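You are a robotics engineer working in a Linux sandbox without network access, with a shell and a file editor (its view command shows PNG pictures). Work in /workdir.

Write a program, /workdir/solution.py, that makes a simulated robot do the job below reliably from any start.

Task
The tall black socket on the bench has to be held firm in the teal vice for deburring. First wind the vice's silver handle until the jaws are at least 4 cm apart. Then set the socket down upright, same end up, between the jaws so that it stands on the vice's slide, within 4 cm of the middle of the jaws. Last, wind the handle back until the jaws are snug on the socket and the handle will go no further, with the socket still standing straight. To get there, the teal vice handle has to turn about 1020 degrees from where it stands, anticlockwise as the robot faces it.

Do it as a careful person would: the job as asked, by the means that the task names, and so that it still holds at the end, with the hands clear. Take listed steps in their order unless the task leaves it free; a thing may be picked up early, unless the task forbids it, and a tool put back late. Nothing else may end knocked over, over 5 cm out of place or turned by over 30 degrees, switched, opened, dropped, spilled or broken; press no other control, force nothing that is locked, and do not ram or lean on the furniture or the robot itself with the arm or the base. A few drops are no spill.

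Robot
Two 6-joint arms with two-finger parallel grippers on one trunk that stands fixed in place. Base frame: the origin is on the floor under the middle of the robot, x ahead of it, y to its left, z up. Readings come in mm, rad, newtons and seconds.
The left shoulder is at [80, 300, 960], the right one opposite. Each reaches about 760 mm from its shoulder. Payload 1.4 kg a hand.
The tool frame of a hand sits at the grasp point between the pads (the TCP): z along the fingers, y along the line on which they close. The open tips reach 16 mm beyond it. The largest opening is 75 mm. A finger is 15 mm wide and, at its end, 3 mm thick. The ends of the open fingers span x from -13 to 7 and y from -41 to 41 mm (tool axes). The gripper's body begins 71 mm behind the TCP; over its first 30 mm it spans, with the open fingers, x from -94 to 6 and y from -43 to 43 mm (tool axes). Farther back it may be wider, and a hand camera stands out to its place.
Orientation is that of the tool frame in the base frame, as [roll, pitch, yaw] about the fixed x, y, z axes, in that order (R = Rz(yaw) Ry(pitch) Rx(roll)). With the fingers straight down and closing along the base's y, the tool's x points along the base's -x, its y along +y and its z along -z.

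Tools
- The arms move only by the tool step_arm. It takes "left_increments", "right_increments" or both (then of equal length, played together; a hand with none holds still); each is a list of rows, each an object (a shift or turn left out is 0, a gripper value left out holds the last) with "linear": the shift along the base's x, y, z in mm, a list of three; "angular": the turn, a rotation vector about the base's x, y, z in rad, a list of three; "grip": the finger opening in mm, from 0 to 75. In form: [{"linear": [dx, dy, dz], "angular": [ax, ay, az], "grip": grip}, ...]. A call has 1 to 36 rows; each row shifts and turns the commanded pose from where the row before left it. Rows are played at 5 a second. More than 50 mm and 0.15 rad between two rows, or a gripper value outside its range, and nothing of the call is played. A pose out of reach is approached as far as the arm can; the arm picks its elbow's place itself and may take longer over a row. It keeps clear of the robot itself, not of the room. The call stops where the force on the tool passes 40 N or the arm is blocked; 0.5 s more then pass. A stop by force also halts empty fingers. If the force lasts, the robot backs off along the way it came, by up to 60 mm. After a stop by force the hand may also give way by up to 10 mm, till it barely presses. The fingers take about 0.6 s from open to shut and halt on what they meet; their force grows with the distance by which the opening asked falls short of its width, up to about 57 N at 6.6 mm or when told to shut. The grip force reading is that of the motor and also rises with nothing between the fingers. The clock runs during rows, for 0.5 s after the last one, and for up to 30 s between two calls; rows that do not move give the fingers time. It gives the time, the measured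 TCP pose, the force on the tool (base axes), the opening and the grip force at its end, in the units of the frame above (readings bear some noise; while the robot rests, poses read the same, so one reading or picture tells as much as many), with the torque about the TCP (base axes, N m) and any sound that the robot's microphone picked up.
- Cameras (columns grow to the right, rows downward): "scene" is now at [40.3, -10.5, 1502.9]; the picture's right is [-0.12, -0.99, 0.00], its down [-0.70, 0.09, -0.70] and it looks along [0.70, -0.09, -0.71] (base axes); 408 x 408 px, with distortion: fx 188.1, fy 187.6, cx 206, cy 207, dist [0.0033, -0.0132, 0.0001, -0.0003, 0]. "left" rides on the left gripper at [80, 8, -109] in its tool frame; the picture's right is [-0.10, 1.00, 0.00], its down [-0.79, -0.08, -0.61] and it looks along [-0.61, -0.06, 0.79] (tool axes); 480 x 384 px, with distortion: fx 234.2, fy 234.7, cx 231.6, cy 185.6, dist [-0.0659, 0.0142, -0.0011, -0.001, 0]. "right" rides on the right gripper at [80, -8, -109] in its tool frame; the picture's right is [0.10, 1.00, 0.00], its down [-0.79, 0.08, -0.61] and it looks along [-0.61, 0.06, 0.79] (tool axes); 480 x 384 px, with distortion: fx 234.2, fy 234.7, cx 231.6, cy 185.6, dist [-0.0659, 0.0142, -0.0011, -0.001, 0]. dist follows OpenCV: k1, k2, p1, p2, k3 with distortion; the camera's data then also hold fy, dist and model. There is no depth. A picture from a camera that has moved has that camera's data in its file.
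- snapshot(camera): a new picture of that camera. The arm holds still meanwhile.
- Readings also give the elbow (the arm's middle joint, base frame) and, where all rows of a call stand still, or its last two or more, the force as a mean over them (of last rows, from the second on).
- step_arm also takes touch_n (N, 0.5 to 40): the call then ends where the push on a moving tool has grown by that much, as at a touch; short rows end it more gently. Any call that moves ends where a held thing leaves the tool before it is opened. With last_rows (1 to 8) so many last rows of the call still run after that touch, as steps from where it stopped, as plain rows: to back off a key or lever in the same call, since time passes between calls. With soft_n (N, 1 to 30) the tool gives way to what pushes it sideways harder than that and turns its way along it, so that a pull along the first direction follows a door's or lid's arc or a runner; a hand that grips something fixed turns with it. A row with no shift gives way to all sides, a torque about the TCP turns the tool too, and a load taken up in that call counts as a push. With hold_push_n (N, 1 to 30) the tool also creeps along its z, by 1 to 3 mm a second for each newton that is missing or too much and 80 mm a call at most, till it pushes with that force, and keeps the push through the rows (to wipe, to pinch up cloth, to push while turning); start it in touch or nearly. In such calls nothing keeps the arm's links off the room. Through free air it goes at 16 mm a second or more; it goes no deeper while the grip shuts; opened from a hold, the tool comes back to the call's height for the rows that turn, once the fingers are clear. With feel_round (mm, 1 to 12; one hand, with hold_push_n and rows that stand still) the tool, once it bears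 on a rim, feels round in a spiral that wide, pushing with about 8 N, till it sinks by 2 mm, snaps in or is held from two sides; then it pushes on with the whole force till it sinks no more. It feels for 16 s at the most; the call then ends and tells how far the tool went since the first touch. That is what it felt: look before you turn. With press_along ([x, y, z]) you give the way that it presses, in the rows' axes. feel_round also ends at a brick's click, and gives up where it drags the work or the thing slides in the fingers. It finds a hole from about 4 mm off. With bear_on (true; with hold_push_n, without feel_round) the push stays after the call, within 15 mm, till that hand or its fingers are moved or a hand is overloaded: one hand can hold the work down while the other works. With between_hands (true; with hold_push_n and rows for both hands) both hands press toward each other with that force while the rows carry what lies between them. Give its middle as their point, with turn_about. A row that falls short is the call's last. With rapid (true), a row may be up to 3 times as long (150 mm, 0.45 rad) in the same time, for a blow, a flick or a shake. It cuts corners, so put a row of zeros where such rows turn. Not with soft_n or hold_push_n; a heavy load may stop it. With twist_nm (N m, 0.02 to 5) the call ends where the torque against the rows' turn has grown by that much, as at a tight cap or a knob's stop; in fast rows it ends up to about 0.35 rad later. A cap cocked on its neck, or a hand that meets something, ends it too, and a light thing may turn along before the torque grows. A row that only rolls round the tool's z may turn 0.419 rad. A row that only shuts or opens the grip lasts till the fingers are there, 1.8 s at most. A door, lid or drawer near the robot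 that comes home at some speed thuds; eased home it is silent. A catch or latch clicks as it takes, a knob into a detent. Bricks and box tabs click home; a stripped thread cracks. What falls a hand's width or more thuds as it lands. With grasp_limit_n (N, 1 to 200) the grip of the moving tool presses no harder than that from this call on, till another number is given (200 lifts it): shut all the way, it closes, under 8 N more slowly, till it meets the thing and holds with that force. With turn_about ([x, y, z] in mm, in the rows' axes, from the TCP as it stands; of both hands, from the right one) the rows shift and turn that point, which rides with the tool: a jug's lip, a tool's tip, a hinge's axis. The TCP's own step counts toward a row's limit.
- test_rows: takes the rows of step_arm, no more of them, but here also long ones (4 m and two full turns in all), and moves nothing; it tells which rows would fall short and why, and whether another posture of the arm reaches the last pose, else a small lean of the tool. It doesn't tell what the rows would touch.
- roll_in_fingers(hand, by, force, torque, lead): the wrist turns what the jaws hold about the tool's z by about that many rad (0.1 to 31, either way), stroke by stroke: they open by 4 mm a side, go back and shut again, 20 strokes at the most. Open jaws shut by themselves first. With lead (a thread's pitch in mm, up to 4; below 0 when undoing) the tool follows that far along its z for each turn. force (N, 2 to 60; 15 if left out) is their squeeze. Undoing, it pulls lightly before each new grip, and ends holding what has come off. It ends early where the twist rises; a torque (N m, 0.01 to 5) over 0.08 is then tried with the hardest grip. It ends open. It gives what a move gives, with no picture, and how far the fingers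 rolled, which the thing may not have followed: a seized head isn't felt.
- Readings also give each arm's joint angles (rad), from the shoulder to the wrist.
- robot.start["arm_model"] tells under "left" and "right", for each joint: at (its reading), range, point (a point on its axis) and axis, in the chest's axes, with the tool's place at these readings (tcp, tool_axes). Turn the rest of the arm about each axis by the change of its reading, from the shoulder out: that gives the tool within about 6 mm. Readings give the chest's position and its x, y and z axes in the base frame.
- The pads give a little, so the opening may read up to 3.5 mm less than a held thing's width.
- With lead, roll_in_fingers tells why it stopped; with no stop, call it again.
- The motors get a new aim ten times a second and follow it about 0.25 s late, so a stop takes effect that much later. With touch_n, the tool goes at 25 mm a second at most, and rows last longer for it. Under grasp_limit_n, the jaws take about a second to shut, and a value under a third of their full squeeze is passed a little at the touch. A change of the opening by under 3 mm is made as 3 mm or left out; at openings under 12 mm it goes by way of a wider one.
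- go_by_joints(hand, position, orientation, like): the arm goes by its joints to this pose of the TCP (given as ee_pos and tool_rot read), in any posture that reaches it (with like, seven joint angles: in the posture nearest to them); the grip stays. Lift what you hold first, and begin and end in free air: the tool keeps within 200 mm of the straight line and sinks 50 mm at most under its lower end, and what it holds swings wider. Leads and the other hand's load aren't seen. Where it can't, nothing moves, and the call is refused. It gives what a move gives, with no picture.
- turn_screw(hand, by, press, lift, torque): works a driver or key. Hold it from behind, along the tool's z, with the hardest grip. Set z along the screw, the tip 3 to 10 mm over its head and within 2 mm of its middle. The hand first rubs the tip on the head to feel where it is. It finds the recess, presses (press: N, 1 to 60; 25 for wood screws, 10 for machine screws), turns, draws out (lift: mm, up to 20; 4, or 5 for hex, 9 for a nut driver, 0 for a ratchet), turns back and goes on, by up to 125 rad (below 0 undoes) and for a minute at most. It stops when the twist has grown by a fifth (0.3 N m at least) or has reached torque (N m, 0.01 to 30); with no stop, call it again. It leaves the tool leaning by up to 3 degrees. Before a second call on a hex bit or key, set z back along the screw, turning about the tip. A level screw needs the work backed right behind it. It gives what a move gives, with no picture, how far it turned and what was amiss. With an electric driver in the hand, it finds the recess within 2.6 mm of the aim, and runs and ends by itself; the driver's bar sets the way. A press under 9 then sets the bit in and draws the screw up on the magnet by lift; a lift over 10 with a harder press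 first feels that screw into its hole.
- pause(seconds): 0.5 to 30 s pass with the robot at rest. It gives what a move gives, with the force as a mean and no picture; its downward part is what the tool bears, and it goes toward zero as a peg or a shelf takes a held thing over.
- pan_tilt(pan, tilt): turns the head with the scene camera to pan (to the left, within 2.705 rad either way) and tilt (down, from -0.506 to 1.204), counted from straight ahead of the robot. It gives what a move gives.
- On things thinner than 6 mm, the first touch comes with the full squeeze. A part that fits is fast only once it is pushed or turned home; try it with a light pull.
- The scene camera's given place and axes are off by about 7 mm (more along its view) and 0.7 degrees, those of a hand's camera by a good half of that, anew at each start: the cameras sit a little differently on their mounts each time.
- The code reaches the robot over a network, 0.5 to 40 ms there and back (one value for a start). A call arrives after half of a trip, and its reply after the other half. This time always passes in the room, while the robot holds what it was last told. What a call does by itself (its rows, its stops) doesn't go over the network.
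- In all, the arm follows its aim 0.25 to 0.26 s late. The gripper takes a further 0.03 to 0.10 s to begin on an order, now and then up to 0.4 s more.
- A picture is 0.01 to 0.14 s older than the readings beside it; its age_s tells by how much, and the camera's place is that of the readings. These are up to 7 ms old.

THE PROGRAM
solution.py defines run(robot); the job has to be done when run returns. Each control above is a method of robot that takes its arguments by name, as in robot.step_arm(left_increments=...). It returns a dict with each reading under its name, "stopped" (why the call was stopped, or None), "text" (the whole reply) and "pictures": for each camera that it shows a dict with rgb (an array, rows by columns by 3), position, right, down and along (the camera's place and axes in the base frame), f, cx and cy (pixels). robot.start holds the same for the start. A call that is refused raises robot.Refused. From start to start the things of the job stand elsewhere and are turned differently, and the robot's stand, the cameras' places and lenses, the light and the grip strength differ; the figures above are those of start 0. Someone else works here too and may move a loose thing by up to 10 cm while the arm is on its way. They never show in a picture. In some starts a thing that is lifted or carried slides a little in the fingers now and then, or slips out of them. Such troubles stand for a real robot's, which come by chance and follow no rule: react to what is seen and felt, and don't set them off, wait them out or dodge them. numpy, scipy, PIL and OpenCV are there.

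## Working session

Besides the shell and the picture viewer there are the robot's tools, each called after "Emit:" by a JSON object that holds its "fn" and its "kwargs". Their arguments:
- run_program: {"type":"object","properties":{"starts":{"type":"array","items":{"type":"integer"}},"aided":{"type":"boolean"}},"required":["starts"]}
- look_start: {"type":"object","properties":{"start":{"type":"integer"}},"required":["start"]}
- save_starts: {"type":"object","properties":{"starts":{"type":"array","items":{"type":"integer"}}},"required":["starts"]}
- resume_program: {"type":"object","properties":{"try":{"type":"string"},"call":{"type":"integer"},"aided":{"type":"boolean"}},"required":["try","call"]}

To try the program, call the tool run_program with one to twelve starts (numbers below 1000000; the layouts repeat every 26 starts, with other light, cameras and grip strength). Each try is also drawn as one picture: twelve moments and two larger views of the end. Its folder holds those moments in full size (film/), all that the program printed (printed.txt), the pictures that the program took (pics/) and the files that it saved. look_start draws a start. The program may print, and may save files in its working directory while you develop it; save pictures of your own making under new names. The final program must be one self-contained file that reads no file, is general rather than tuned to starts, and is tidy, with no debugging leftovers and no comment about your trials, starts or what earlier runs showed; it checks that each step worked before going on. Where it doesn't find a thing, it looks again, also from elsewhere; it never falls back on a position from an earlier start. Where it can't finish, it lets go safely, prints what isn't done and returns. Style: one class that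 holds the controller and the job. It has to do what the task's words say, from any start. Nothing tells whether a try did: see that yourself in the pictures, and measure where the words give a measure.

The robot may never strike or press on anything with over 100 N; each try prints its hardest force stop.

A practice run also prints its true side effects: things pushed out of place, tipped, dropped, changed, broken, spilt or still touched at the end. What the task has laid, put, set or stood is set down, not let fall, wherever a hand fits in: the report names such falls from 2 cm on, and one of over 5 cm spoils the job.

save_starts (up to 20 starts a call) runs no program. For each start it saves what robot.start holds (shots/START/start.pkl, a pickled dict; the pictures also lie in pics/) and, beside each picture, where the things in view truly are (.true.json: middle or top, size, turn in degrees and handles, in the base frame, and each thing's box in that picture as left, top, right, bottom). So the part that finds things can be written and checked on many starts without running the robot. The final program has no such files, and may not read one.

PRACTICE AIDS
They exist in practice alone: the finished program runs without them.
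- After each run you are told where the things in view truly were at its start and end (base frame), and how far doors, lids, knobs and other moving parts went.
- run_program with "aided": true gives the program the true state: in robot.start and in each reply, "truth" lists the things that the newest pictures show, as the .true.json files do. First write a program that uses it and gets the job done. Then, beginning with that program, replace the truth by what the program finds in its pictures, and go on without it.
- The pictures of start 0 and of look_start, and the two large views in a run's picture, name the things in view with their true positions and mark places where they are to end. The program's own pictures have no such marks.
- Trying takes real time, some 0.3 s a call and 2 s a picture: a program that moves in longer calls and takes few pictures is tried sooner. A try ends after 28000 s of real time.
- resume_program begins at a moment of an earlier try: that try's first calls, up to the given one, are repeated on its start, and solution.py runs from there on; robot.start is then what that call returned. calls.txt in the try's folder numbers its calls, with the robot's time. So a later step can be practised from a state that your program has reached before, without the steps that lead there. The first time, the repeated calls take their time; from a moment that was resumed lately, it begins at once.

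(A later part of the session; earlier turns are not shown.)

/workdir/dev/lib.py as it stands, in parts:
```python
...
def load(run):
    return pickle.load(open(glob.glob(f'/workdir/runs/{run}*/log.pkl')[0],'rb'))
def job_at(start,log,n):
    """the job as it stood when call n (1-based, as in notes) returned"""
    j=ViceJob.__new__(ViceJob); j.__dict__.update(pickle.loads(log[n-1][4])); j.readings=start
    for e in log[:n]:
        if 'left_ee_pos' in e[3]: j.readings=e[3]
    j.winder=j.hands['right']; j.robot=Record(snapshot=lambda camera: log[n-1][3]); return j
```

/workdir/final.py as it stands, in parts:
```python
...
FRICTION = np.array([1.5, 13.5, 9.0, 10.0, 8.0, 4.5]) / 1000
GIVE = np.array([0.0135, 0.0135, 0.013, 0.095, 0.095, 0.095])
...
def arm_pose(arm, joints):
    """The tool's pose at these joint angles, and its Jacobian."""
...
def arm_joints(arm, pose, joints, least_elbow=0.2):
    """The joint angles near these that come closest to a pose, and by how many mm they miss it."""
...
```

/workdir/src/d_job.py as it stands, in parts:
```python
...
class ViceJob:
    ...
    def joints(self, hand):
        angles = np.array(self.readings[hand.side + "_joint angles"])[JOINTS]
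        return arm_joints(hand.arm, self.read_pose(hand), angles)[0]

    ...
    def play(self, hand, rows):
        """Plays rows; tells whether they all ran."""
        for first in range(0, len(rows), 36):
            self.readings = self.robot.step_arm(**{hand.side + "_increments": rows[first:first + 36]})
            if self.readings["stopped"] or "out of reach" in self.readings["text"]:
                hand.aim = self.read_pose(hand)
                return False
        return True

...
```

```bash
cd /workdir && grep -n "" runs/010_start2/notes.txt | sed -n '/park r/,$p' | cut -d: -f2- | sed 's/load_vice\///; s/close_vice\///; s/look_at_handle\/look_at_vice\/hand_view//' | cut -c1-175 | awk '$1<135 || $1>160' | grep -v "set_grip\|face_handle"
```

```text
 84 find_socket/park r t172 at[-325.2 -515.6  201.7] miss[ 0.8 -2.6 -2.5][0.  0.5 0.5] el1.70 w74.7 S[ -33. -220.   37.] t0 H2789
 85 find_socket/scene_view snapshot {'camera': 'scene'}  S[ -33. -220.   37.] t0 H2789
 85      search_socket [ -30.3 -220.    37.5] 0.91
 85      plan right 24 None
 86 overview/move r t176 at[-229.1 -131.6  119.8] miss[ 1.  -1.6 -5.2][-0.2  0.3 -0.2] el2.36 w74.7 S[ -33. -220.   37.] t0 H2789
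 87 overview/ snapshot {'camera': 'right'}  S[ -33. -220.   37.] t0 H2789
 87      fit_vice share 0.85 n258 d[ 3.6 -1.5 -1.2][ 0.1 -0.3 -0.2] gap 46.3>44.4
 87      fit_bar -1262 0.89
 87      plan right 24 None
 88 pick/move r t179 at[-116.9 -238.8   93.1] miss[-0.5  3.9  0.2][-0.3 -0.3  0.8] el2.21 w74.7 S[ -33. -220.   37.] t0 H2789
 89 pick/look_at_socket/hand_view snapshot {'camera': 'right'}  S[ -33. -220.   37.] t0 H2789
 89      search_socket [ -38.3 -224.    37.5] 0.89
 89      fit_socket [ -29.9 -222.1   37. ] [-0.   0.1 89.9] 0.97
 90 pick/move r t181 at[ -66.9 -232.7   78.5] miss[ 0.7 -0.8  1.1][-0.1 -0.1 -0.2] el2.00 w74.7 S[ -33. -220.   37.] t0 H2789
 91 pick/move r t182 at[ -67.3 -230.4   77.6] miss[0.3 1.5 0.2][ 0.3 -0.1  0.3] el2.00 w74.7 S[ -33. -220.   37.] t0 H2789
 92 pick/move r t183 at[ -69.7 -234.8   73.4] miss[-2.1 -3.  -4. ][-0.6  1.  -0.5] el2.00 w74.7 S[ -33. -220.   37.] t0 H2789
 93 pick/move r t184 at[ -67.2 -230.9   80.6] miss[0.4 1.  3.2][ 0.3 -0.4  0.4] el2.00 w74.7 S[ -33. -220.   37.] t0 H2789
 94 pick/look_at_socket/hand_view snapshot {'camera': 'right'}  S[ -33. -220.   37.] t0 H2789
 94      search_socket [ -31.6 -223.8   37. ] 0.96
 94      fit_socket [ -29.3 -222.8   38. ] [-0.   0.1 89.9] 0.97
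 95 pick/move r t186 at[ -31.3 -224.5   70.3] miss[ 1.8 -0.6  2.3][ 0.1 -0.6 -0.2] el1.84 w74.7 S[ -33. -220.   37.] t0 H2789
 96 pick/move r t187 at[ -33.4 -222.6   67.4] miss[-0.3  1.2 -0.6][0.3 0.  0.4] el1.84 w74.7 S[ -33. -220.   37.] t0 H2789
 97 pick/move r t188 at[ -34.3 -225.3   65.8] miss[-1.2 -1.5 -2.2][-0.4  0.6 -0.5] el1.83 w74.7 S[ -33. -220.   37.] t0 H2789
 98 pick/move r t189 at[ -33.2 -223.4   67.9] miss[-0.1  0.5 -0.1][-0.1  0.1  0.3] el1.83 w74.7 S[ -33. -220.   37.] t0 H2789
 99 pick/look_at_socket/hand_view snapshot {'camera': 'right'}  S[ -33. -220.   37.] t0 H2789
 99      search_socket [ -33.  -224.1   38. ] 0.94
 99      fit_socket [ -28.9 -223.    38.4] [-0.2  0.1 89.8] 1.00
101 pick/press r t192 at[ -31.5 -221.5   71.8] miss[0.2 0.8 1.1][ 0.2 -0.5  0.4] el1.84 w33.2 S[ -33. -219.   38.] t1 H2789
102 pick/move r t194 at[ -30.3 -220.9   98.5] miss[1.2 0.6 1.7][ 0.  -0.5  0.3] el1.80 w33.2 S[ -32. -217.   64.] t1 H2789
103 insert/carry/move r t196 at[ -26.7 -154.5  178.5] miss[ 1.3 -3.   2.5][ 0.1 -0.2 -0.7] el1.45 w33.2 S[ -29. -153.  144.] t1 H2789
104 insert/carry/move r t197 at[ -28.7 -121.9  176.6] miss[-1.1  0.4  0.6][ 0.2 -0.1  0.4] el1.36 w33.2 S[ -31. -121.  142.] t2 H2789
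105 insert/look_at_vice/hand_view snapshot {'camera': 'right'}  S[ -31. -121.  142.] t2 H2789
105      search_socket [27.  -0.  16.7] 0.66
105      fit_socket [28.3 -0.7 14.8] [-65.4   0.4 -24.5] 0.92
105      fit_vice share 0.84 n276 d[-3.2  1.4 -2. ][-0.2  0.4 -0.2] gap 46.2>46.1
106 insert/carry/move r t199 at[-23.8 -91.4 175. ] miss[ 1.9 -0.8 -0.4][-0.2 -0.2  0. ] el1.23 w33.2 S[-24. -91. 143.] t2 H2789
107 insert/carry/move r t200 at[-26.  -91.8 172. ] miss[-0.3 -1.3 -3.4][-0.4  0.6 -0.6] el1.24 w33.2 S[-26. -92. 139.] t2 H2789
108 insert/carry/move r t202 at[-27.  -89.4 173.7] miss[-1.3  1.1 -1.7][0.2 0.3 0.4] el1.24 w33.2 S[-27. -89. 140.] t2 H2789
109 insert/carry/move r t203 at[-24.7 -90.9 176.4] miss[ 1.  -0.4  1. ][ 0.  -0.3 -0.3] el1.24 w33.2 S[-25. -90. 143.] t2 H2789
110 insert/look_at_vice/hand_view snapshot {'camera': 'right'}  S[-25. -90. 143.] t2 H2789
110      search_socket [27.4 -0.7 14.3] 0.82
110      fit_socket [28.3 -0.6 14.5] [-65.    0.7 -25. ] 0.92
110      fit_vice share 0.85 n281 d[-0.9  0.4 -2.3][ 0.2 -0.1  0.1] gap 46.2>46.2
111 insert/carry/move r t204 at[-25.9 -90.  179.8] miss[-0.7  0.5  4.5][ 0.1 -0.3  0.3] el1.20 w33.2 S[-26. -89. 149.] t2 H2789
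112 insert/carry/move r t205 at[-24.6 -91.  175.7] miss[ 0.6 -0.5  0.4][-0.2  0.1 -0.2] el1.20 w33.2 S[-25. -90. 145.] t2 H2789
113 insert/carry/move r t207 at[-24.6 -48.8 175.3] miss[ 0.6 -0.3 -0. ][ 0.1  0.  -0.2] el1.06 w33.2 S[-25. -48. 144.] t2 H2789
114 insert/look_at_vice/hand_view snapshot {'camera': 'right'}  S[-25. -48. 144.] t2 H2789
114      search_socket [29.2 -0.6 14.9] 0.82
114      fit_socket [28.4 -0.5 14.4] [-64.8   0.7 -25.2] 0.88
114      fit_vice share 0.88 n266 d[-0.3  0.3  0.1][-0.1 -0.4 -0. ] gap 46.2>46.3
115 insert/carry/move r t208 at[-25.9 -46.2 175.1] miss[-1.   2.1 -0.2][ 0.4 -0.1  0.4] el1.05 w33.2 S[-26. -46. 143.] t2 H2789
116 insert/carry/move r t210 at[-24.3 -48.9 175.1] miss[ 0.7 -0.6 -0.2][-0.3  0.1 -0. ] el1.03 w33.2 S[-25. -47. 143.] t3 H2789
117 insert/carry/move r t212 at[-24.8  -2.2 176.6] miss[ 0.1 -1.9  1.3][-0.2 -0.2 -0. ] el0.79 w33.2 S[-25.  -2. 144.] t3 H2789
118 insert/carry/move r t213 at[-24.9  -0.2 173.7] miss[ 0.   0.1 -1.6][ 0.1  0.2 -0.1] el0.78 w33.2 S[-25.   0. 141.] t3 H2789
119 insert/carry/move r t214 at[-24.4   0.2 179.8] miss[0.5 0.5 4.5][ 0.1 -0.4 -0. ] el0.76 w33.2 S[-24.   1. 147.] t2 H2789
120 insert/carry/move r t215 at[-24.8   0.9 179.5] miss[0.1 1.2 4.2][ 0.3 -0.4  0.2] el0.76 w33.2 S[-24.   1. 147.] t2 H2789
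121 insert/look_at_vice/hand_view snapshot {'camera': 'right'}  S[-24.   1. 147.] t2 H2789
121      search_socket [28.4 -0.5 14.4] 0.11
121      fit_socket [28.4 -0.5 14.3] [-64.8   0.6 -25.2] 0.17
121      fit_vice share 0.85 n236 d[ 0.4 -0.2 -0.8][-0.2  0.   0.2] gap 46.2>46.3
122 insert/set_down/press r t217 at[-23.9   0.4 171.9] miss[1.  0.7 5.6][ 0.8 -0.9 -0. ] el0.84 w33.2 S[-25.   2. 140.] t1 H2789
123 insert/set_down/press r t219 at[-26.4  -0.1 165.2] miss[-1.5  0.2 -0.1][-0.2  0.5  0. ] el0.82 w33.2 S[-27.   1. 136.] t3 H2789
126 insert/set_down/move r t224 at[-31.5  -4.8 190.6] miss[ 1.   0.5 -9.9][-0.3  0.7 -0.5] el0.75 w44.0 S[-29.   0. 134.] t0 H2789
127 insert/set_down/move r t226 at[-116.8  -58.9  201.9] miss[-1.3  1.2  1.4][ 0.2 -0.4  0.4] el1.53 w44.0 S[-29.   0. 134.] t0 H2789
128 insert/hand_view snapshot {'camera': 'right'}  S[-29.   0. 134.] t0 H2789
129 overview/move r t228 at[-229.4 -132.1  125.3] miss[ 0.6 -2.1  0.3][-0.1  0.  -0.2] el2.33 w75.0 S[-29.   0. 134.] t0 H2789
130 overview/ snapshot {'camera': 'right'}  S[-29.   0. 134.] t0 H2789
130      fit_vice share 0.87 n253 d[ 2.  -2.1  6.1][ 0.2  0.3 -0. ] gap 46.2>45.6
130      fit_bar -1262 0.93
131 scene_view snapshot {'camera': 'scene'}  S[-29.   0. 134.] t0 H2789
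132 overview/move r t230 at[-231.4 -131.7  119.5] miss[-1.4 -1.7 -5.5][-0.2  0.3 -0. ] el2.36 w75.0 S[-29.   0. 134.] t0 H2789
133 overview/ snapshot {'camera': 'right'}  S[-29.   0. 134.] t0 H2789
133      fit_vice share 0.82 n254 d[ 2.8 -0.3 -1.3][ 0.1 -0.2  0.1] gap 46.1>44.0
133      fit_bar -1263 0.88
134 wind/move r t232 at[-186.4    0.1   33.1] miss[1.  0.1 2.1][ 0.8  0.1 -0.2] el1.92 w40.0 S[-29.   0. 134.] t0 H2789
161 wind/stroke/press r t288 at[-132.   -21.9   39.1] miss[ 0.  -0.9  2.8][ 0.1 -0.3 -0.5] el1.72 w8.7 S[-23.   0. 134.] t0 H2458
162 wind/stroke/press r t290 at[-130.5   20.7   41.1] miss[ 0.5 -3.   3.2][ 0.2 -0.4 -1.2] el1.72 w8.7 S[-22.   0. 134.] t0 H2397
163 wind/stroke/press r t293 at[-129.1   39.7   75.3] miss[ 0.9 -4.3  0.3][-0.7 -0.2 -1.4] el1.71 w8.7 S[-21.   0. 134.] t0 H2341
164 wind/press r t294 at[-129.2   39.7   76.6] miss[-0.1  0.   1.3][ 0.5 -0.3  0.1] el1.71 w39.7 S[-21.   0. 134.] t0 H2341
166 wind/move r t297 at[-164.    40.8   74.3] miss[ 1.1 -3.1 -0.5][ 0.3 -0.2 -0.2] el1.84 w39.7 S[-21.   0. 134.] t0 H2341
168 wind/ snapshot {'camera': 'right'}  S[-21.   0. 134.] t0 H2341
168      fit_vice share 0.85 n286 d[0.2 0.4 0.5][-0.1  0.1  0. ] gap 38.5>38.5
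168      fit_bar -809 0.96
170 wind/move r t306 at[-129.6  -41.9   74.2] miss[-0.6  2.1 -0.2][-0.1  0.   0.3] el1.71 w39.7 S[-21.   0. 134.] t0 H2341
172 wind/stroke/press r t310 at[-128.9  -20.8   40.7] miss[ 0.1 -0.1  4.5][-0.  -0.4 -0.3] el1.71 w8.7 S[-20.   0. 134.] t0 H2278
173 wind/stroke/press r t313 at[-127.9   19.9   41.9] miss[ 0.1 -3.9  3.9][-0.6 -0.5 -1.2] el1.71 w8.7 S[-19.   0. 134.] t0 H2218
174 wind/stroke/press r t314 at[-127.1   24.3   45. ] miss[-0.1 -3.8  3.8][-0.  -0.5 -1.2] el1.71 w8.7 S[-19.   0. 134.] t0 H2210
175 wind/stroke/press r t315 at[-127.2   27.8   48.4] miss[-0.3 -4.3  3.5][-0.3 -0.4 -1.3] el1.71 w8.7 S[-19.   0. 134.] t0 H2204
176 wind/stroke/press r t317 at[-126.9   30.9   51.8] miss[-0.1 -4.6  2.8][-0.3 -0.3 -1.4] el1.71 w8.7 S[-19.   0. 134.] t0 H2197
177 wind/stroke/press r t318 at[-126.8   33.5   55.7] miss[-0.1 -4.9  2.1][-0.8 -0.2 -1.5] el1.71 w8.7 S[-19.   0. 134.] t0 H2190
178 wind/stroke/press r t319 at[-126.4   35.6   60.1] miss[ 0.1 -5.1  1.7][-0.7 -0.3 -1.5] el1.71 w8.7 S[-19.   0. 134.] t0 H2183
179 wind/stroke/press r t321 at[-126.6   37.3   64.6] miss[-0.2 -5.1  1.1][-0.8 -0.2 -1.6] el1.71 w8.7 S[-19.   0. 134.] t0 H2176
180 wind/stroke/press r t322 at[-126.3   38.5   69.5] miss[ 0.  -5.   0.8][-0.6 -0.1 -1.7] el1.71 w8.7 S[-19.   0. 134.] t0 H2169
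181 wind/stroke/press r t323 at[-125.9   38.7   74.4] miss[ 0.3 -5.3  0.3][-1.1 -0.1 -1.6] el1.71 w8.7 S[-18.   0. 134.] t0 H2162
182 wind/stroke/press r t324 at[-126.    38.8   75.1] miss[ 0.1 -5.2  0.1][-1.   0.  -1.6] el1.71 w8.7 S[-18.   0. 134.] t0 H2161
183 wind/press r t326 at[-126.    39.8   75.4] miss[0.  1.  0.3][ 0.3 -0.   0.6] el1.71 w39.7 S[-18.   0. 134.] t0 H2161
185 wind/move r t328 at[-161.    41.8   73.8] miss[ 1.1 -2.2 -0.7][ 0.2 -0.1 -0.1] el1.83 w39.7 S[-18.   0. 134.] t0 H2161
187 wind/ snapshot {'camera': 'right'}  S[-18.   0. 134.] t0 H2161
187      fit_vice share 0.84 n287 d[-1.  -0.2 -1.2][ 0.1 -0.2 -0.1] gap 35.5>36.7
187      fit_bar -630 0.95
189 wind/move r t338 at[-127.   -40.8   74.2] miss[-0.9  3.2 -0.5][-0.4  0.2  0.3] el1.69 w39.7 S[-18.   0. 134.] t0 H2161
191 wind/stroke/press r t341 at[-126.7  -41.2   71.1] miss[-0.7  2.5  1.7][-0.2 -0.1  0.4] el1.70 w8.7 S[-18.   0. 134.] t0 H2153
192 wind/stroke/press r t342 at[-126.9  -40.9   66. ] miss[-1.   1.8  1.9][-0.4 -0.2  0.3] el1.70 w8.7 S[-18.   0. 134.] t0 H2146
193 wind/stroke/press r t343 at[-126.7  -38.9   61. ] miss[-0.9  2.1  2.1][-0.2 -0.3  0.2] el1.70 w8.7 S[-18.   0. 134.] t0 H2139
194 wind/stroke/press r t344 at[-126.7  -36.7   56.6] miss[-1.1  2.   2.5][-0.  -0.4  0.2] el1.70 w8.7 S[-18.   0. 134.] t0 H2132
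195 wind/stroke/press r t345 at[-126.5  -33.8   52.7] miss[-0.9  2.1  3.2][-0.3 -0.5  0.3] el1.70 w8.7 S[-18.   0. 134.] t0 H2125
196 wind/stroke/press r t347 at[-126.4  -31.2   49.2] miss[-0.9  1.3  3.9][-0.2 -0.7  0.2] el1.70 w8.7 S[-18.   0. 134.] t0 H2118
197 wind/stroke/press r t348 at[-126.1  -27.2   45.6] miss[-0.8  1.4  4. ][ 0.5 -0.7  0.1] el1.70 w8.7 S[-18.   0. 134.] t0 H2110
198 wind/stroke/press r t349 at[-126.   -23.4   42.7] miss[-0.7  0.9  4.3][ 0.1 -0.8 -0.1] el1.70 w8.7 S[-18.   0. 134.] t0 H2104
199 wind/stroke/press r t350 at[-125.9  -19.3   40.4] miss[-0.8  0.4  4.7][ 0.3 -0.8 -0.2] el1.70 w8.7 S[-18.   0. 134.] t0 H2096
200 wind/stroke/press r t351 at[-125.6  -14.6   38.7] miss[-0.6  0.1  5.1][ 0.8 -0.8 -0.4] el1.70 w8.7 S[-18.   0. 134.] t0 H2089
201 wind/stroke/press r t352 at[-125.5  -10.1   37.4] miss[-0.6 -0.5  5.3][ 0.6 -0.9 -0.6] el1.70 w8.7 S[-18.   0. 134.] t0 H2082
202 wind/stroke/press r t353 at[-125.5   -5.2   36.5] miss[-0.8 -0.9  5.2][ 0.6 -0.9 -0.8] el1.70 w8.7 S[-18.   0. 134.] t0 H2075
203 wind/stroke/press r t355 at[-125.4   -0.4   36.5] miss[-0.7 -1.5  5.4][ 0.7 -0.9 -1. ] el1.70 w8.7 S[-18.   0. 134.] t0 H2068
204 wind/stroke/press r t356 at[-125.     4.2   37. ] miss[-0.5 -2.2  5.5][ 0.4 -0.9 -1.2] el1.70 w8.7 S[-18.   0. 134.] t0 H2061
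205 wind/stroke/press r t357 at[-124.8    8.8   38.2] miss[-0.3 -2.9  5.6][ 0.5 -0.9 -1.3] el1.70 w8.7 S[-18.   0. 134.] t0 H2054
206 wind/stroke/press r t358 at[-124.6   13.3   39.8] miss[-0.2 -3.4  5.5][ 0.7 -0.8 -1.5] el1.70 w8.7 S[-18.   0. 134.] t0 H2047
207 wind/stroke/press r t359 at[-124.7   17.2   41.6] miss[-0.5 -4.4  4.9][-0.1 -0.8 -1.8] el1.70 w8.7 S[-18.   0. 134.] t0 H2041
208 wind/stroke/press r t360 at[-124.4   21.2   43.9] miss[-0.3 -4.9  4.3][ 0.  -0.8 -1.8] el1.70 w8.7 S[-18.   0. 134.] t0 H2034
209 wind/stroke/press r t362 at[-124.1   24.8   47.1] miss[-0.  -5.5  4. ][ 0.1 -0.7 -1.9] el1.70 w8.7 S[-18.   0. 134.] t0 H2027
210 wind/stroke/press r t363 at[-124.    27.7   50.4] miss[-0.1 -6.2  3.5][-0.2 -0.7 -1.9] el1.70 w8.7 S[-18.   0. 134.] t0 H2020
211 wind/stroke/press r t364 at[-123.9   30.8   54.1] miss[-0.1 -6.3  2.8][-0.2 -0.5 -2.1] el1.70 w8.7 S[-18.   0. 134.] t0 H2013
212 wind/stroke/press r t365 at[-123.4   33.2   58.6] miss[ 0.3 -6.5  2.6][ 0.1 -0.6 -2.1] el1.70 w8.7 S[-18.   0. 134.] t0 H2006
213 wind/stroke/press r t366 at[-123.5   34.8   62.9] miss[ 0.  -6.9  1.9][-0.4 -0.6 -2.2] el1.70 w8.7 S[-18.   0. 134.] t0 H1999
214 wind/stroke/press r t368 at[-123.3   36.1   67.2] miss[ 0.1 -7.   1.1][-0.4 -0.5 -2.1] el1.70 w8.7 S[-18.   0. 134.] t0 H1992
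215 wind/stroke/press r t369 at[-123.3   36.6   71.7] miss[ 0.  -7.3  0.3][-0.7 -0.4 -2.2] el1.70 w8.7 S[-18.   0. 134.] t0 H1986
216 wind/stroke/press r t370 at[-123.2   37.    74.8] miss[-0.  -7.  -0.2][-0.6 -0.3 -2.1] el1.70 w8.7 S[-18.   0. 134.] t0 H1981
217 wind/press r t371 at[-123.5   38.4   73. ] miss[-0.3  1.4 -1.8][ 0.3 -0.2  0.6] el1.70 w39.7 S[-18.   0. 134.] t0 H1981
219 wind/move r t374 at[-157.6   40.5   72.4] miss[ 1.5 -3.5 -2.3][ 0.2 -0.3 -0. ] el1.82 w39.7 S[-18.   0. 134.] t0 H1981
221 wind/ snapshot {'camera': 'right'}  S[-18.   0. 134.] t0 H1981
221      fit_vice share 0.88 n279 d[-0.1  0.2 -0.6][ 0.  -0.2 -0. ] gap 32.6>34.1
221      fit_bar -449 0.96
223 wind/move r t384 at[-124.   -41.7   73.7] miss[-0.8  2.3 -0.7][-0.1  0.   0.4] el1.69 w39.7 S[-18.   0. 134.] t0 H1981
225 wind/stroke/press r t386 at[-123.9  -42.3   70.6] miss[-0.8  1.3  1.5][-0.4 -0.1  0.2] el1.69 w8.7 S[-18.   0. 134.] t0 H1973
226 wind/stroke/press r t387 at[-124.1  -41.3   65.7] miss[-1.1  1.3  1.9][-1.2 -0.1  0.2] el1.69 w8.7 S[-18.   0. 134.] t0 H1967
227 wind/stroke/press r t389 at[-123.7  -39.6   60.6] miss[-0.8  1.3  1.9][-0.7 -0.2  0.1] el1.69 w8.7 S[-18.   0. 134.] t0 H1959
228 wind/stroke/press r t390 at[-123.3  -37.    56. ] miss[-0.5  1.6  2.2][-0.3 -0.3  0.1] el1.69 w8.7 S[-18.   0. 134.] t0 H1952
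229 wind/stroke/press r t391 at[-123.2  -34.7   52.4] miss[-0.5  1.   3.1][-0.7 -0.3  0.2] el1.69 w8.7 S[-18.   0. 134.] t0 H1945
230 wind/stroke/press r t393 at[-123.6  -31.7   48.6] miss[-1.   0.6  3.4][-0.8 -0.4  0.1] el1.69 w8.7 S[-18.   0. 134.] t0 H1938
231 wind/stroke/press r t394 at[-123.1  -28.6   45.5] miss[-0.6 -0.1  4.1][-1.8 -0.5  0.1] el1.69 w8.7 S[-18.   0. 134.] t0 H1932
232 wind/stroke/press r t395 at[-123.2  -26.    43.3] miss[-0.8 -1.8  5.1][-4.1 -0.6 -0.2] el1.69 w8.7 S[-18.   0. 134.] t0 H1928
233 wind/stroke/press r t397 at[-122.8  -24.5   42.3] miss[-0.5 -5.   6.9][-7.6 -0.4 -0.4] el1.69 w8.7 S[-18.   0. 134.] t0 H1925
234 wind/press r t398 at[-123.1  -24.2   39.9] miss[-0.3  0.3 -2.4][0.2 0.4 0.1] el1.69 w39.7 S[-18.   0. 134.] t0 H1925
236 wind/move r t400 at[-158.3  -27.7   36.7] miss[-0.  -3.3 -1.6][ 0.5  0.5 -0.1] el1.82 w39.7 S[-18.   0. 134.] t0 H1925
237 leave_handle/move r t402 at[-172.1   -1.5   32. ] miss[ 1.1 -1.4  1. ][ 0.4 -0.2 -0. ] el1.86 w39.7 S[-18.   0. 134.] t0 H1925
238 leave_handle/overview/move r t404 at[-229.4 -126.6  125.2] miss[0.6 3.4 0.2][-0.1 -0.4  0.9] el2.31 w74.7 S[-18.   0. 134.] t0 H1925
239 leave_handle/overview/ snapshot {'camera': 'right'}  S[-18.   0. 134.] t0 H1925
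239      fit_vice share 0.86 n233 d[-2.7  4.6  3.1][-0.1  0.4 -0.2] gap 31.7>34.7
239      fit_bar -394 0.98
240 scene_view snapshot {'camera': 'scene'}  S[-18.   0. 134.] t0 H1925
```

```bash
cd /workdir && cat > dev/notes.sh <<'E'
#!/bin/bash
# notes.sh run from to
awk -v a=$2 -v b=$3 '$1>=a && $1<=b' /workdir/runs/$1*/notes.txt | sed -E "s/(load|close|open)_vice\///; s/look_at_handle\/look_at_vice\/hand_view//; s/\/hand_view snapshot \{'camera': '([a-z]+)'\}/ PIC \1/; s/ +/ /g; s/\[ /[/g" | cut -c1-${4:-170}
E
chmod +x dev/notes.sh; dev/notes.sh 010_start0 84 168 | grep -v search_socket
```

```text
 84 leave_handle/overview/move r t168 at[-229.9 -128.4 128.1] miss[0.1 1.6 3.1][0.3 -0.6 0.6] el1.99 w74.6 S[-33. -220. 37.] t0 H2789
 85 leave_handle/overview/ snapshot {'camera': 'right'} S[-33. -220. 37.] t0 H2789
 85 fit_vice share 0.83 n267 d[-6.7 5.1 4.3][0.3 1. -0.2] gap 46.1>47.2
 85 fit_bar -1262 0.92
 86 find_socket/park r t172 at[-418.1 -517.6 202.2] miss[1.3 -1.2 -1.2][-0.3 1. 0.2] el1.69 w74.6 S[-33. -220. 37.] t0 H2789
 87 find_socket/scene_view snapshot {'camera': 'scene'} S[-33. -220. 37.] t0 H2789
 87 plan right 24 [-71.9 -135. 37.5]
 88 overview/move r t177 at[-229.3 -129.8 124.1] miss[0.7 0.2 -0.9][0.1 0.2 0. ] el1.99 w74.6 S[-33. -220. 37.] t0 H2789
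 89 overview/ snapshot {'camera': 'right'} S[-33. -220. 37.] t0 H2789
 89 fit_vice share 0.81 n264 d[4.2 -2. 2.3][-0.2 0.2 -0.1] gap 46.3>44.5
 89 fit_bar -1262 0.93
 89 plan right 24 [-71.9 -135. 37.5]
 90 pick/move r t180 at[-119.7 -238.9 93.2] miss[-0.2 1.9 0.3][-0.2 0.2 0.6] el1.77 w74.6 S[-33. -220. 37.] t0 H2789
 91 pick/look_at_socket PIC right S[-33. -220. 37.] t0 H2789
 91 fit_socket [-28.3 -220.9 37.2] [0.3 0.1 89.7] 0.91
 92 pick/move r t182 at[-66.4 -230.8 78. ] miss[-0.2 -0.9 0.4][-0.1 0. -0.5] el1.48 w74.6 S[-33. -220. 37.] t0 H2789
 93 pick/look_at_socket PIC right S[-33. -220. 37.] t0 H2789
 93 fit_socket [-28. -219.9 38.3] [0.3 0.3 89.6] 0.94
 94 pick/move r t184 at[-31.7 -220.5 68.7] miss[0.2 0.3 0.4][-0.1 -0.2 0.4] el1.24 w74.6 S[-33. -220. 37.] t0 H2789
 95 pick/look_at_socket PIC right S[-33. -220. 37.] t0 H2789
 95 fit_socket [-27.9 -218.4 39.3] [0. 0.2 89.8] 0.97
 96 pick/set_grip r t186 at[-32.2 -220.3 68.1] miss[-0.3 0.6 -0.2][-0.1 0.1 0.4] el1.23 w33.3 S[-33. -221. 38.] t0 H2789
 97 pick/press r t188 at[-32. -220.6 69.7] miss[0.2 -0.3 1.6][-0.1 0.1 0. ] el1.23 w33.3 S[-33. -221. 38.] t0 H2789
 98 pick/move r t189 at[-32.1 -220.2 92.9] miss[-0.1 0.4 -1.8][-0.1 0.6 0. ] el1.17 w33.3 S[-34. -221. 60.] t1 H2789
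 99 carry/move r t191 at[-75.4 -139.5 75.4] miss[0.5 -2.9 -3.5][0.2 0.3 -0.6] el1.35 w33.3 S[-76. -141. 42.] t1 H2789
100 carry/move r t192 at[-76.4 -138.2 76.8] miss[-0.5 -1.6 -2.1][-0.4 0.4 0.3] el1.35 w33.3 S[-76. -141. 43.] t1 H2789
101 carry/move r t193 at[-74.2 -137.1 81.6] miss[1.7 -0.6 2.7][0.2 -0.5 -0.3] el1.35 w33.3 S[-74. -139. 48.] t0 H2789
102 carry/move r t194 at[-77.8 -136.8 75.4] miss[-1.9 -0.2 -3.5][-0.2 0.5 0.3] el1.36 w33.3 S[-78. -139. 42.] t1 H2789
103 set_down/press r t196 at[-75.3 -136.3 74.4] miss[0.6 0.3 7.5][-0. -0.7 -0.5] el1.37 w33.3 S[-74. -139. 42.] t1 H2789
104 set_down/press r t198 at[-77.4 -136.6 68.6] miss[-1.5 0. 2.7][-0.1 -0. -0.1] el1.38 w33.3 S[-77. -138. 38.] t0 H2789
105 set_down/set_grip r t200 at[-77. -137.9 69.1] miss[-1.1 -1.3 3.2][-0.2 -0. -0.2] el1.37 w39.3 S[-77. -138. 37.] t0 H2789
106 set_down/set_grip r t201 at[-77. -137.9 69.1] miss[-1.1 -1.3 3.2][-0.2 -0. -0.2] el1.37 w44.2 S[-77. -138. 37.] t0 H2789
107 set_down/move r t203 at[-86.1 -138.9 101.7] miss[-1.6 1.1 0.7][0.2 -0.1 0.1] el1.39 w44.2 S[-77. -138. 37.] t0 H2789
108 set_down/move r t204 at[-176.6 -175.4 107.7] miss[1.5 1.5 6.7][0.4 -0.7 -0.1] el1.94 w44.2 S[-77. -138. 37.] t0 H2789
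109 find_socket/park r t208 at[-412.7 -519.1 202.8] miss[2.1 -0.7 -2.2][-0.2 0.5 0.1] el1.70 w44.2 S[-77. -138. 37.] t0 H2789
110 find_socket/scene_view snapshot {'camera': 'scene'} S[-77. -138. 37.] t0 H2789
110 plan left 21 None
111 overview/move l t212 at[-230.7 130.8 121.7] miss[-0.7 0.8 -3.3][0.2 0.7 0.2] el2.20 w74.9 S[-77. -138. 37.] t0 H2789
112 overview/ snapshot {'camera': 'left'} S[-77. -138. 37.] t0 H2789
112 fit_vice share 0.80 n280 d[0.9 1.3 0.4][-0.5 -3.3 -2.4] gap 46.1>47.3
112 fit_bar -1259 0.96
112 plan left 18 None
113 pick/move l t215 at[-157.7 -95.3 95.4] miss[-0.2 -0.7 3.2][-0.4 -0.2 0.1] el1.58 w74.9 S[-77. -138. 37.] t0 H2789
114 pick/look_at_socket PIC left S[-77. -138. 37.] t0 H2789
114 fit_socket [-73.1 -135.6 40.8] [-0.4 -0.5 89.3] 0.94
115 pick/move l t217 at[-107.2 -117.3 80.4] miss[-0.4 -1.3 -0.1][-0.1 -0.1 -0.4] el1.21 w74.9 S[-77. -138. 37.] t0 H2789
116 pick/move l t218 at[-106.5 -116.3 81.7] miss[0.4 -0.3 1.2][-0.1 0.1 0.2] el1.20 w74.9 S[-77. -138. 37.] t0 H2789
117 pick/move l t220 at[-107.2 -116.3 79.8] miss[-0.4 -0.3 -0.7][-0.2 -0.3 -0.3] el1.22 w74.9 S[-77. -138. 37.] t0 H2789
118 pick/look_at_socket PIC left S[-77. -138. 37.] t0 H2789
118 fit_socket [-72. -136.3 41.7] [-0.5 -0.6 89.2] 0.94
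119 pick/move l t221 at[-76.5 -135. 72.1] miss[-1. -0.7 1.2][0.5 0.3 0.2] el0.85 w74.9 S[-77. -138. 37.] t0 H2789
120 pick/move l t222 at[-75.5 -134.5 70.2] miss[-0. -0.2 -0.7][-0.3 0.1 -0.3] el0.86 w74.9 S[-77. -138. 37.] t0 H2789
121 pick/look_at_socket PIC left S[-77. -138. 37.] t0 H2789
121 fit_socket [-75. -137.1 42.8] [-0.1 -0.7 89.3] 0.75
122 pick/move l t224 at[-78.8 -132.1 62.4] miss[-0.3 3. -9.5][0.6 0.3 0.4] el0.91 w74.9 S[-77. -138. 37.] t0 H2789
123 pick/move l t225 at[-78.6 -135.1 75.4] miss[-0.1 -0. 3.5][-0.2 -0.2 -0. ] el0.89 w74.9 S[-77. -138. 37.] t0 H2789
124 pick/move l t226 at[-79. -134.6 74.3] miss[-0.5 0.5 2.4][-0.2 -0. 0.1] el0.89 w74.9 S[-77. -138. 37.] t0 H2789
125 pick/move l t227 at[-77.9 -135.3 74.2] miss[0.6 -0.2 2.3][0. -0. -0.2] el0.88 w74.9 S[-77. -138. 37.] t0 H2789
126 pick/look_at_socket PIC left S[-77. -138. 37.] t0 H2789
126 fit_socket [-76.3 -137.9 42.1] [-0.4 -0.4 89.4] 0.84
127 pick/move l t228 at[-77.6 -135.3 71.5] miss[2.2 0.6 0.2][-0.2 -0.5 0.3] el0.90 w74.9 S[-77. -138. 37.] t0 H2789
128 pick/move l t229 at[-81.2 -135.6 66.8] miss[-1.4 0.3 -4.5][0.2 0.6 -0.3] el0.90 w74.9 S[-77. -138. 37.] t0 H2789
129 pick/move l t230 at[-78.2 -136.6 75. ] miss[1.6 -0.6 3.7][-0. -0.5 0.3] el0.89 w74.9 S[-77. -138. 37.] t0 H2789
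130 pick/move l t232 at[-80. -136.2 72. ] miss[-0.2 -0.2 0.7][-0.4 -0.2 -0. ] el0.91 w74.9 S[-77. -138. 37.] t0 H2789
131 pick/set_grip l t233 at[-80. -136.2 72.1] miss[-0.2 -0.2 0.8][-0.6 -0.2 -0.2] el0.91 w33.8 S[-77. -139. 38.] t0 H2789
132 pick/press l t235 at[-79.2 -136.3 73.5] miss[0.8 -0.1 1.4][-0.3 -0.1 -0.1] el0.91 w33.8 S[-78. -140. 38.] t0 H2789
133 pick/move l t236 at[-81.3 -136.6 93. ] miss[-2.1 -0.4 -5.5][0.5 1. -0.3] el0.85 w33.8 S[-79. -140. 55.] t1 H2789
134 insert/carry/move l t242 at[-31.3 151.3 173.8] miss[-3.2 0.9 -2. ][0.3 1. -0.2] el1.07 w33.3 S[-28. 149. 139.] t1 H2789
135 insert/carry/move l t243 at[-26.8 122.1 181.5] miss[1.1 0.8 5.6][0. -0.6 0.2] el1.01 w33.3 S[-23. 120. 147.] t1 H2789
136 insert/look_at_vice PIC left S[-23. 120. 147.] t1 H2789
136 fit_socket [28. 0.2 15.2] [-71.7 -0.4 -18.3] 0.83
136 fit_vice share 0.65 n284 d[-1.5 -2.4 -2.8][0.4 0.2 -0.1] gap 46.2>46.3
137 insert/carry/move l t245 at[-28.7 91. 177.8] miss[0.7 -0.8 1.5][-0.1 -0.4 0.1] el0.96 w33.3 S[-24. 93. 146.] t0 H2789
138 insert/carry/move l t246 at[-28.8 91. 177.8] miss[0.6 -0.8 1.5][-0.2 -0.4 -0.2] el0.96 w33.3 S[-24. 92. 146.] t0 H2789
139 insert/carry/move l t247 at[-29.6 93.2 176.4] miss[-0.2 1.4 0.1][0.2 0.2 0.4] el0.95 w33.3 S[-25. 94. 145.] t0 H2789
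140 insert/carry/move l t248 at[-29.1 91. 176. ] miss[0.3 -0.8 -0.3][-0.1 -0.5 -0.2] el0.97 w33.3 S[-24. 92. 145.] t0 H2789
141 insert/look_at_vice PIC left S[-24. 92. 145.] t0 H2789
141 fit_socket [27.9 0.3 15.4] [-71. -0.6 -19. ] 0.92
141 fit_vice share 0.77 n211 d[-0.4 5.7 -1.5][-0.5 0.4 -0.5] gap 46.2>46.1
142 insert/carry/move l t249 at[-30. 94. 176.] miss[-0.6 2.2 0.1][0.1 0.4 0.2] el0.92 w33.3 S[-24. 92. 145.] t1 H2789
143 insert/carry/move l t250 at[-29.3 90.7 177. ] miss[-0. -1.1 1.1][0. -0.1 0.1] el0.92 w33.3 S[-23. 89. 147.] t1 H2789
144 insert/carry/move l t252 at[-29.2 90.8 176.5] miss[0.1 -1. 0.6][-0. -0.1 -0.1] el0.92 w33.3 S[-23. 88. 146.] t0 H2789
145 insert/carry/move l t254 at[-29.2 49.6 175.7] miss[0.1 -0.2 -0.2][0.1 -0. -0.1] el0.82 w33.3 S[-21. 49. 143.] t1 H2789
146 insert/look_at_vice PIC left S[-21. 49. 143.] t1 H2789
146 fit_socket [27.9 0.1 15.4] [-70.6 -0.4 -19.4] 0.75
146 fit_vice share 0.58 n201 d[-0.3 -3.4 -5.7][-0.4 -0.8 1.3] gap 46.2>46.1
147 insert/carry/move l t255 at[-29.7 47.1 175.7] miss[-0.7 -2.7 -0.2][0. 0.3 -0.2] el0.71 w33.3 S[-20. 46. 144.] t3 H2789
148 insert/carry/move l t256 at[-28.9 49.2 170.7] miss[0.2 -0.6 -5.2][-0.1 0.3 -0.3] el0.73 w33.3 S[-20. 47. 140.] t3 H2789
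149 insert/carry/move l t257 at[-29.6 51.3 173.8] miss[-0.5 1.5 -2.1][0.2 0.3 0.2] el0.72 w33.3 S[-20. 50. 142.] t3 H2789
150 insert/carry/move l t258 at[-29. 48.9 178.7] miss[0. -0.9 2.8][-0. -0.2 -0.1] el0.71 w33.3 S[-19. 49. 147.] t2 H2789
151 insert/carry/move l t260 at[-38.7 9.2 175.3] miss[-9.5 7.4 -0.4][0.9 3.1 0.5] el0.40 w33.3 S[-21. 16. 138.] t6 H2789
152 insert/carry/move l t262 at[-37.5 8. 173.6] miss[-8.3 6.2 -2.2][1.2 2.5 0.5] el0.45 w33.3 S[-21. 16. 138.] t5 H2789
153 insert/carry/move l t263 at[-39. 7.1 174.4] miss[-9.8 5.3 -1.3][1.1 3. 0.6] el0.38 w33.3 S[-21. 15. 138.] t6 H2789
154 insert/carry/move l t264 at[-37.8 7.4 172.5] miss[-8.6 5.6 -3.3][1.4 2.5 0.3] el0.44 w33.3 S[-21. 15. 138.] t5 H2789
155 insert/look_at_vice PIC left S[-21. 15. 138.] t5 H2789
155 fit_socket [27.1 -0.1 12.9] [-70.7 -0.4 -19.3] 0.32
155 fit_vice share 0.39 n210 d[-1.5 -4.7 -1.1][1. 0.4 2.7] gap 46.2>46.1
156 insert/set_down/press l t266 at[-35.7 8.1 171.4] miss[-6.5 6.3 4.6][0.8 1.6 0.7] el0.52 w33.3 S[-20. 15. 137.] t4 H2789
157 insert/set_down/press l t268 at[-34.6 8.8 167.7] miss[-5.4 7. 1.9][1.1 1.4 1. ] el0.55 w33.3 S[-20. 15. 137.] t4 H2789
158 insert/set_down/set_grip l t269 at[-35.8 6.1 167.9] miss[-6.6 4.3 2.1][0.7 1.4 0.7] el0.55 w39.3 S[-23. 15. 135.] t0 H2789
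159 insert/set_down/set_grip l t270 at[-36.5 3.7 168.1] miss[-7.4 2. 2.3][0.7 1.4 0.7] el0.55 w44.2 S[-23. 15. 135.] t0 H2789
160 insert/set_down/move l t272 at[-39.6 4.4 171.8] miss[-1.5 -0.5 -28.3][1. 2.8 0.1] el0.45 w44.2 S[-23. 15. 135.] t0 H2789
161 insert/set_down/move l t274 at[-129.9 31.5 194. ] miss[6.4 -6.5 -6.3][-0.5 -0.6 -1.3] el1.46 w44.2 S[-31. 17. 134.] t0 H2789
162 insert PIC left S[-31. 17. 134.] t0 H2789
163 overview/move l t276 at[-227.9 126.8 127.2] miss[2.1 -3.2 2.2][-0.6 -0.7 -0.1] el2.12 w74.9 S[-31. 17. 134.] t0 H2789
164 overview/ snapshot {'camera': 'left'} S[-31. 17. 134.] t0 H2789
164 fit_vice share 0.86 n273 d[5.1 -2.3 11.1][0.3 0.5 -0.8] gap 46.2>45.7
164 fit_bar -1258 0.91
165 scene_view snapshot {'camera': 'scene'} S[-31. 17. 134.] t0 H2789
166 overview/park l t280 at[-430.7 371.1 212.8] miss[-1.8 -0.9 -2. ][-0.5 0.6 0.2] el1.70 w74.9 S[-31. 17. 134.] t0 H2789
167 overview/move r t284 at[-229.5 -131.4 124. ] miss[0.5 -1.4 -1. ][-0. -0. 0.2] el2.02 w74.9 S[-31. 17. 134.] t0 H2789
168 overview/ snapshot {'camera': 'right'} S[-31. 17. 134.] t0 H2789
168 fit_vice share 0.80 n266 d[-0.7 -0.1 -0.5][-0. -0.1 -0. ] gap 46.1>44.8
168 fit_bar -1262 0.95
```

```bash
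cd /workdir && cat > dev/j1.py <<'E'
from lib import *
import matplotlib; matplotlib.use('Agg'); import matplotlib.pyplot as plt
fig,ax=plt.subplots(len(sys.argv)-1,6,figsize=(20,4*(len(sys.argv)-1)),squeeze=False)
for a,run in zip(ax,sys.argv[1:]):
    start,log=load(run); prev={}; D=[]
    for n,(name,tag,k,r,st) in enumerate(log,1):
        if name!='step_arm' or st is None: continue
        j=job_at(start,log,n); h=j.hands[next(iter(k)).split('_')[0]]; q=j.joints(h); qc=arm_joints(h.arm,h.aim,q)[0]
        if h.side=='right' and h.side in prev and tag.endswith('move'):
            P,Jm=arm_pose(h.arm,q); lever=P[:3,:3]@h.held.middle if h.held else np.zeros(3)
            tq=h.load*np.r_[Z,np.cross(lever,Z)]@Jm/1000
            D.append(np.r_[q-prev[h.side],qc-q-GIVE*tq,h.load,q[2]])
        prev[h.side]=q
    D=np.array(D)
    for i in range(6):
        a[i].scatter(np.arcsinh(D[:,i]*1000),D[:,6+i]*1000,c=D[:,13],marker='o',s=10+D[:,12]*12,cmap='jet'); a[i].grid(); a[i].axhline(FRICTION[i]*1000); a[i].axhline(-FRICTION[i]*1000); a[i].set_title(f'{run} J{i+1}')
plt.tight_layout(); plt.savefig('m1.png',dpi=90)
E
python3 dev/j1.py 010_start2 010_start0
```

```text
Traceback (most recent call last):
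  File "/workdir/dev/j1.py", line 2, in <module>
    import matplotlib; matplotlib.use('Agg'); import matplotlib.pyplot as plt
    ^^^^^^^^^^^^^^^^^
ModuleNotFoundError: No module named 'matplotlib'
```

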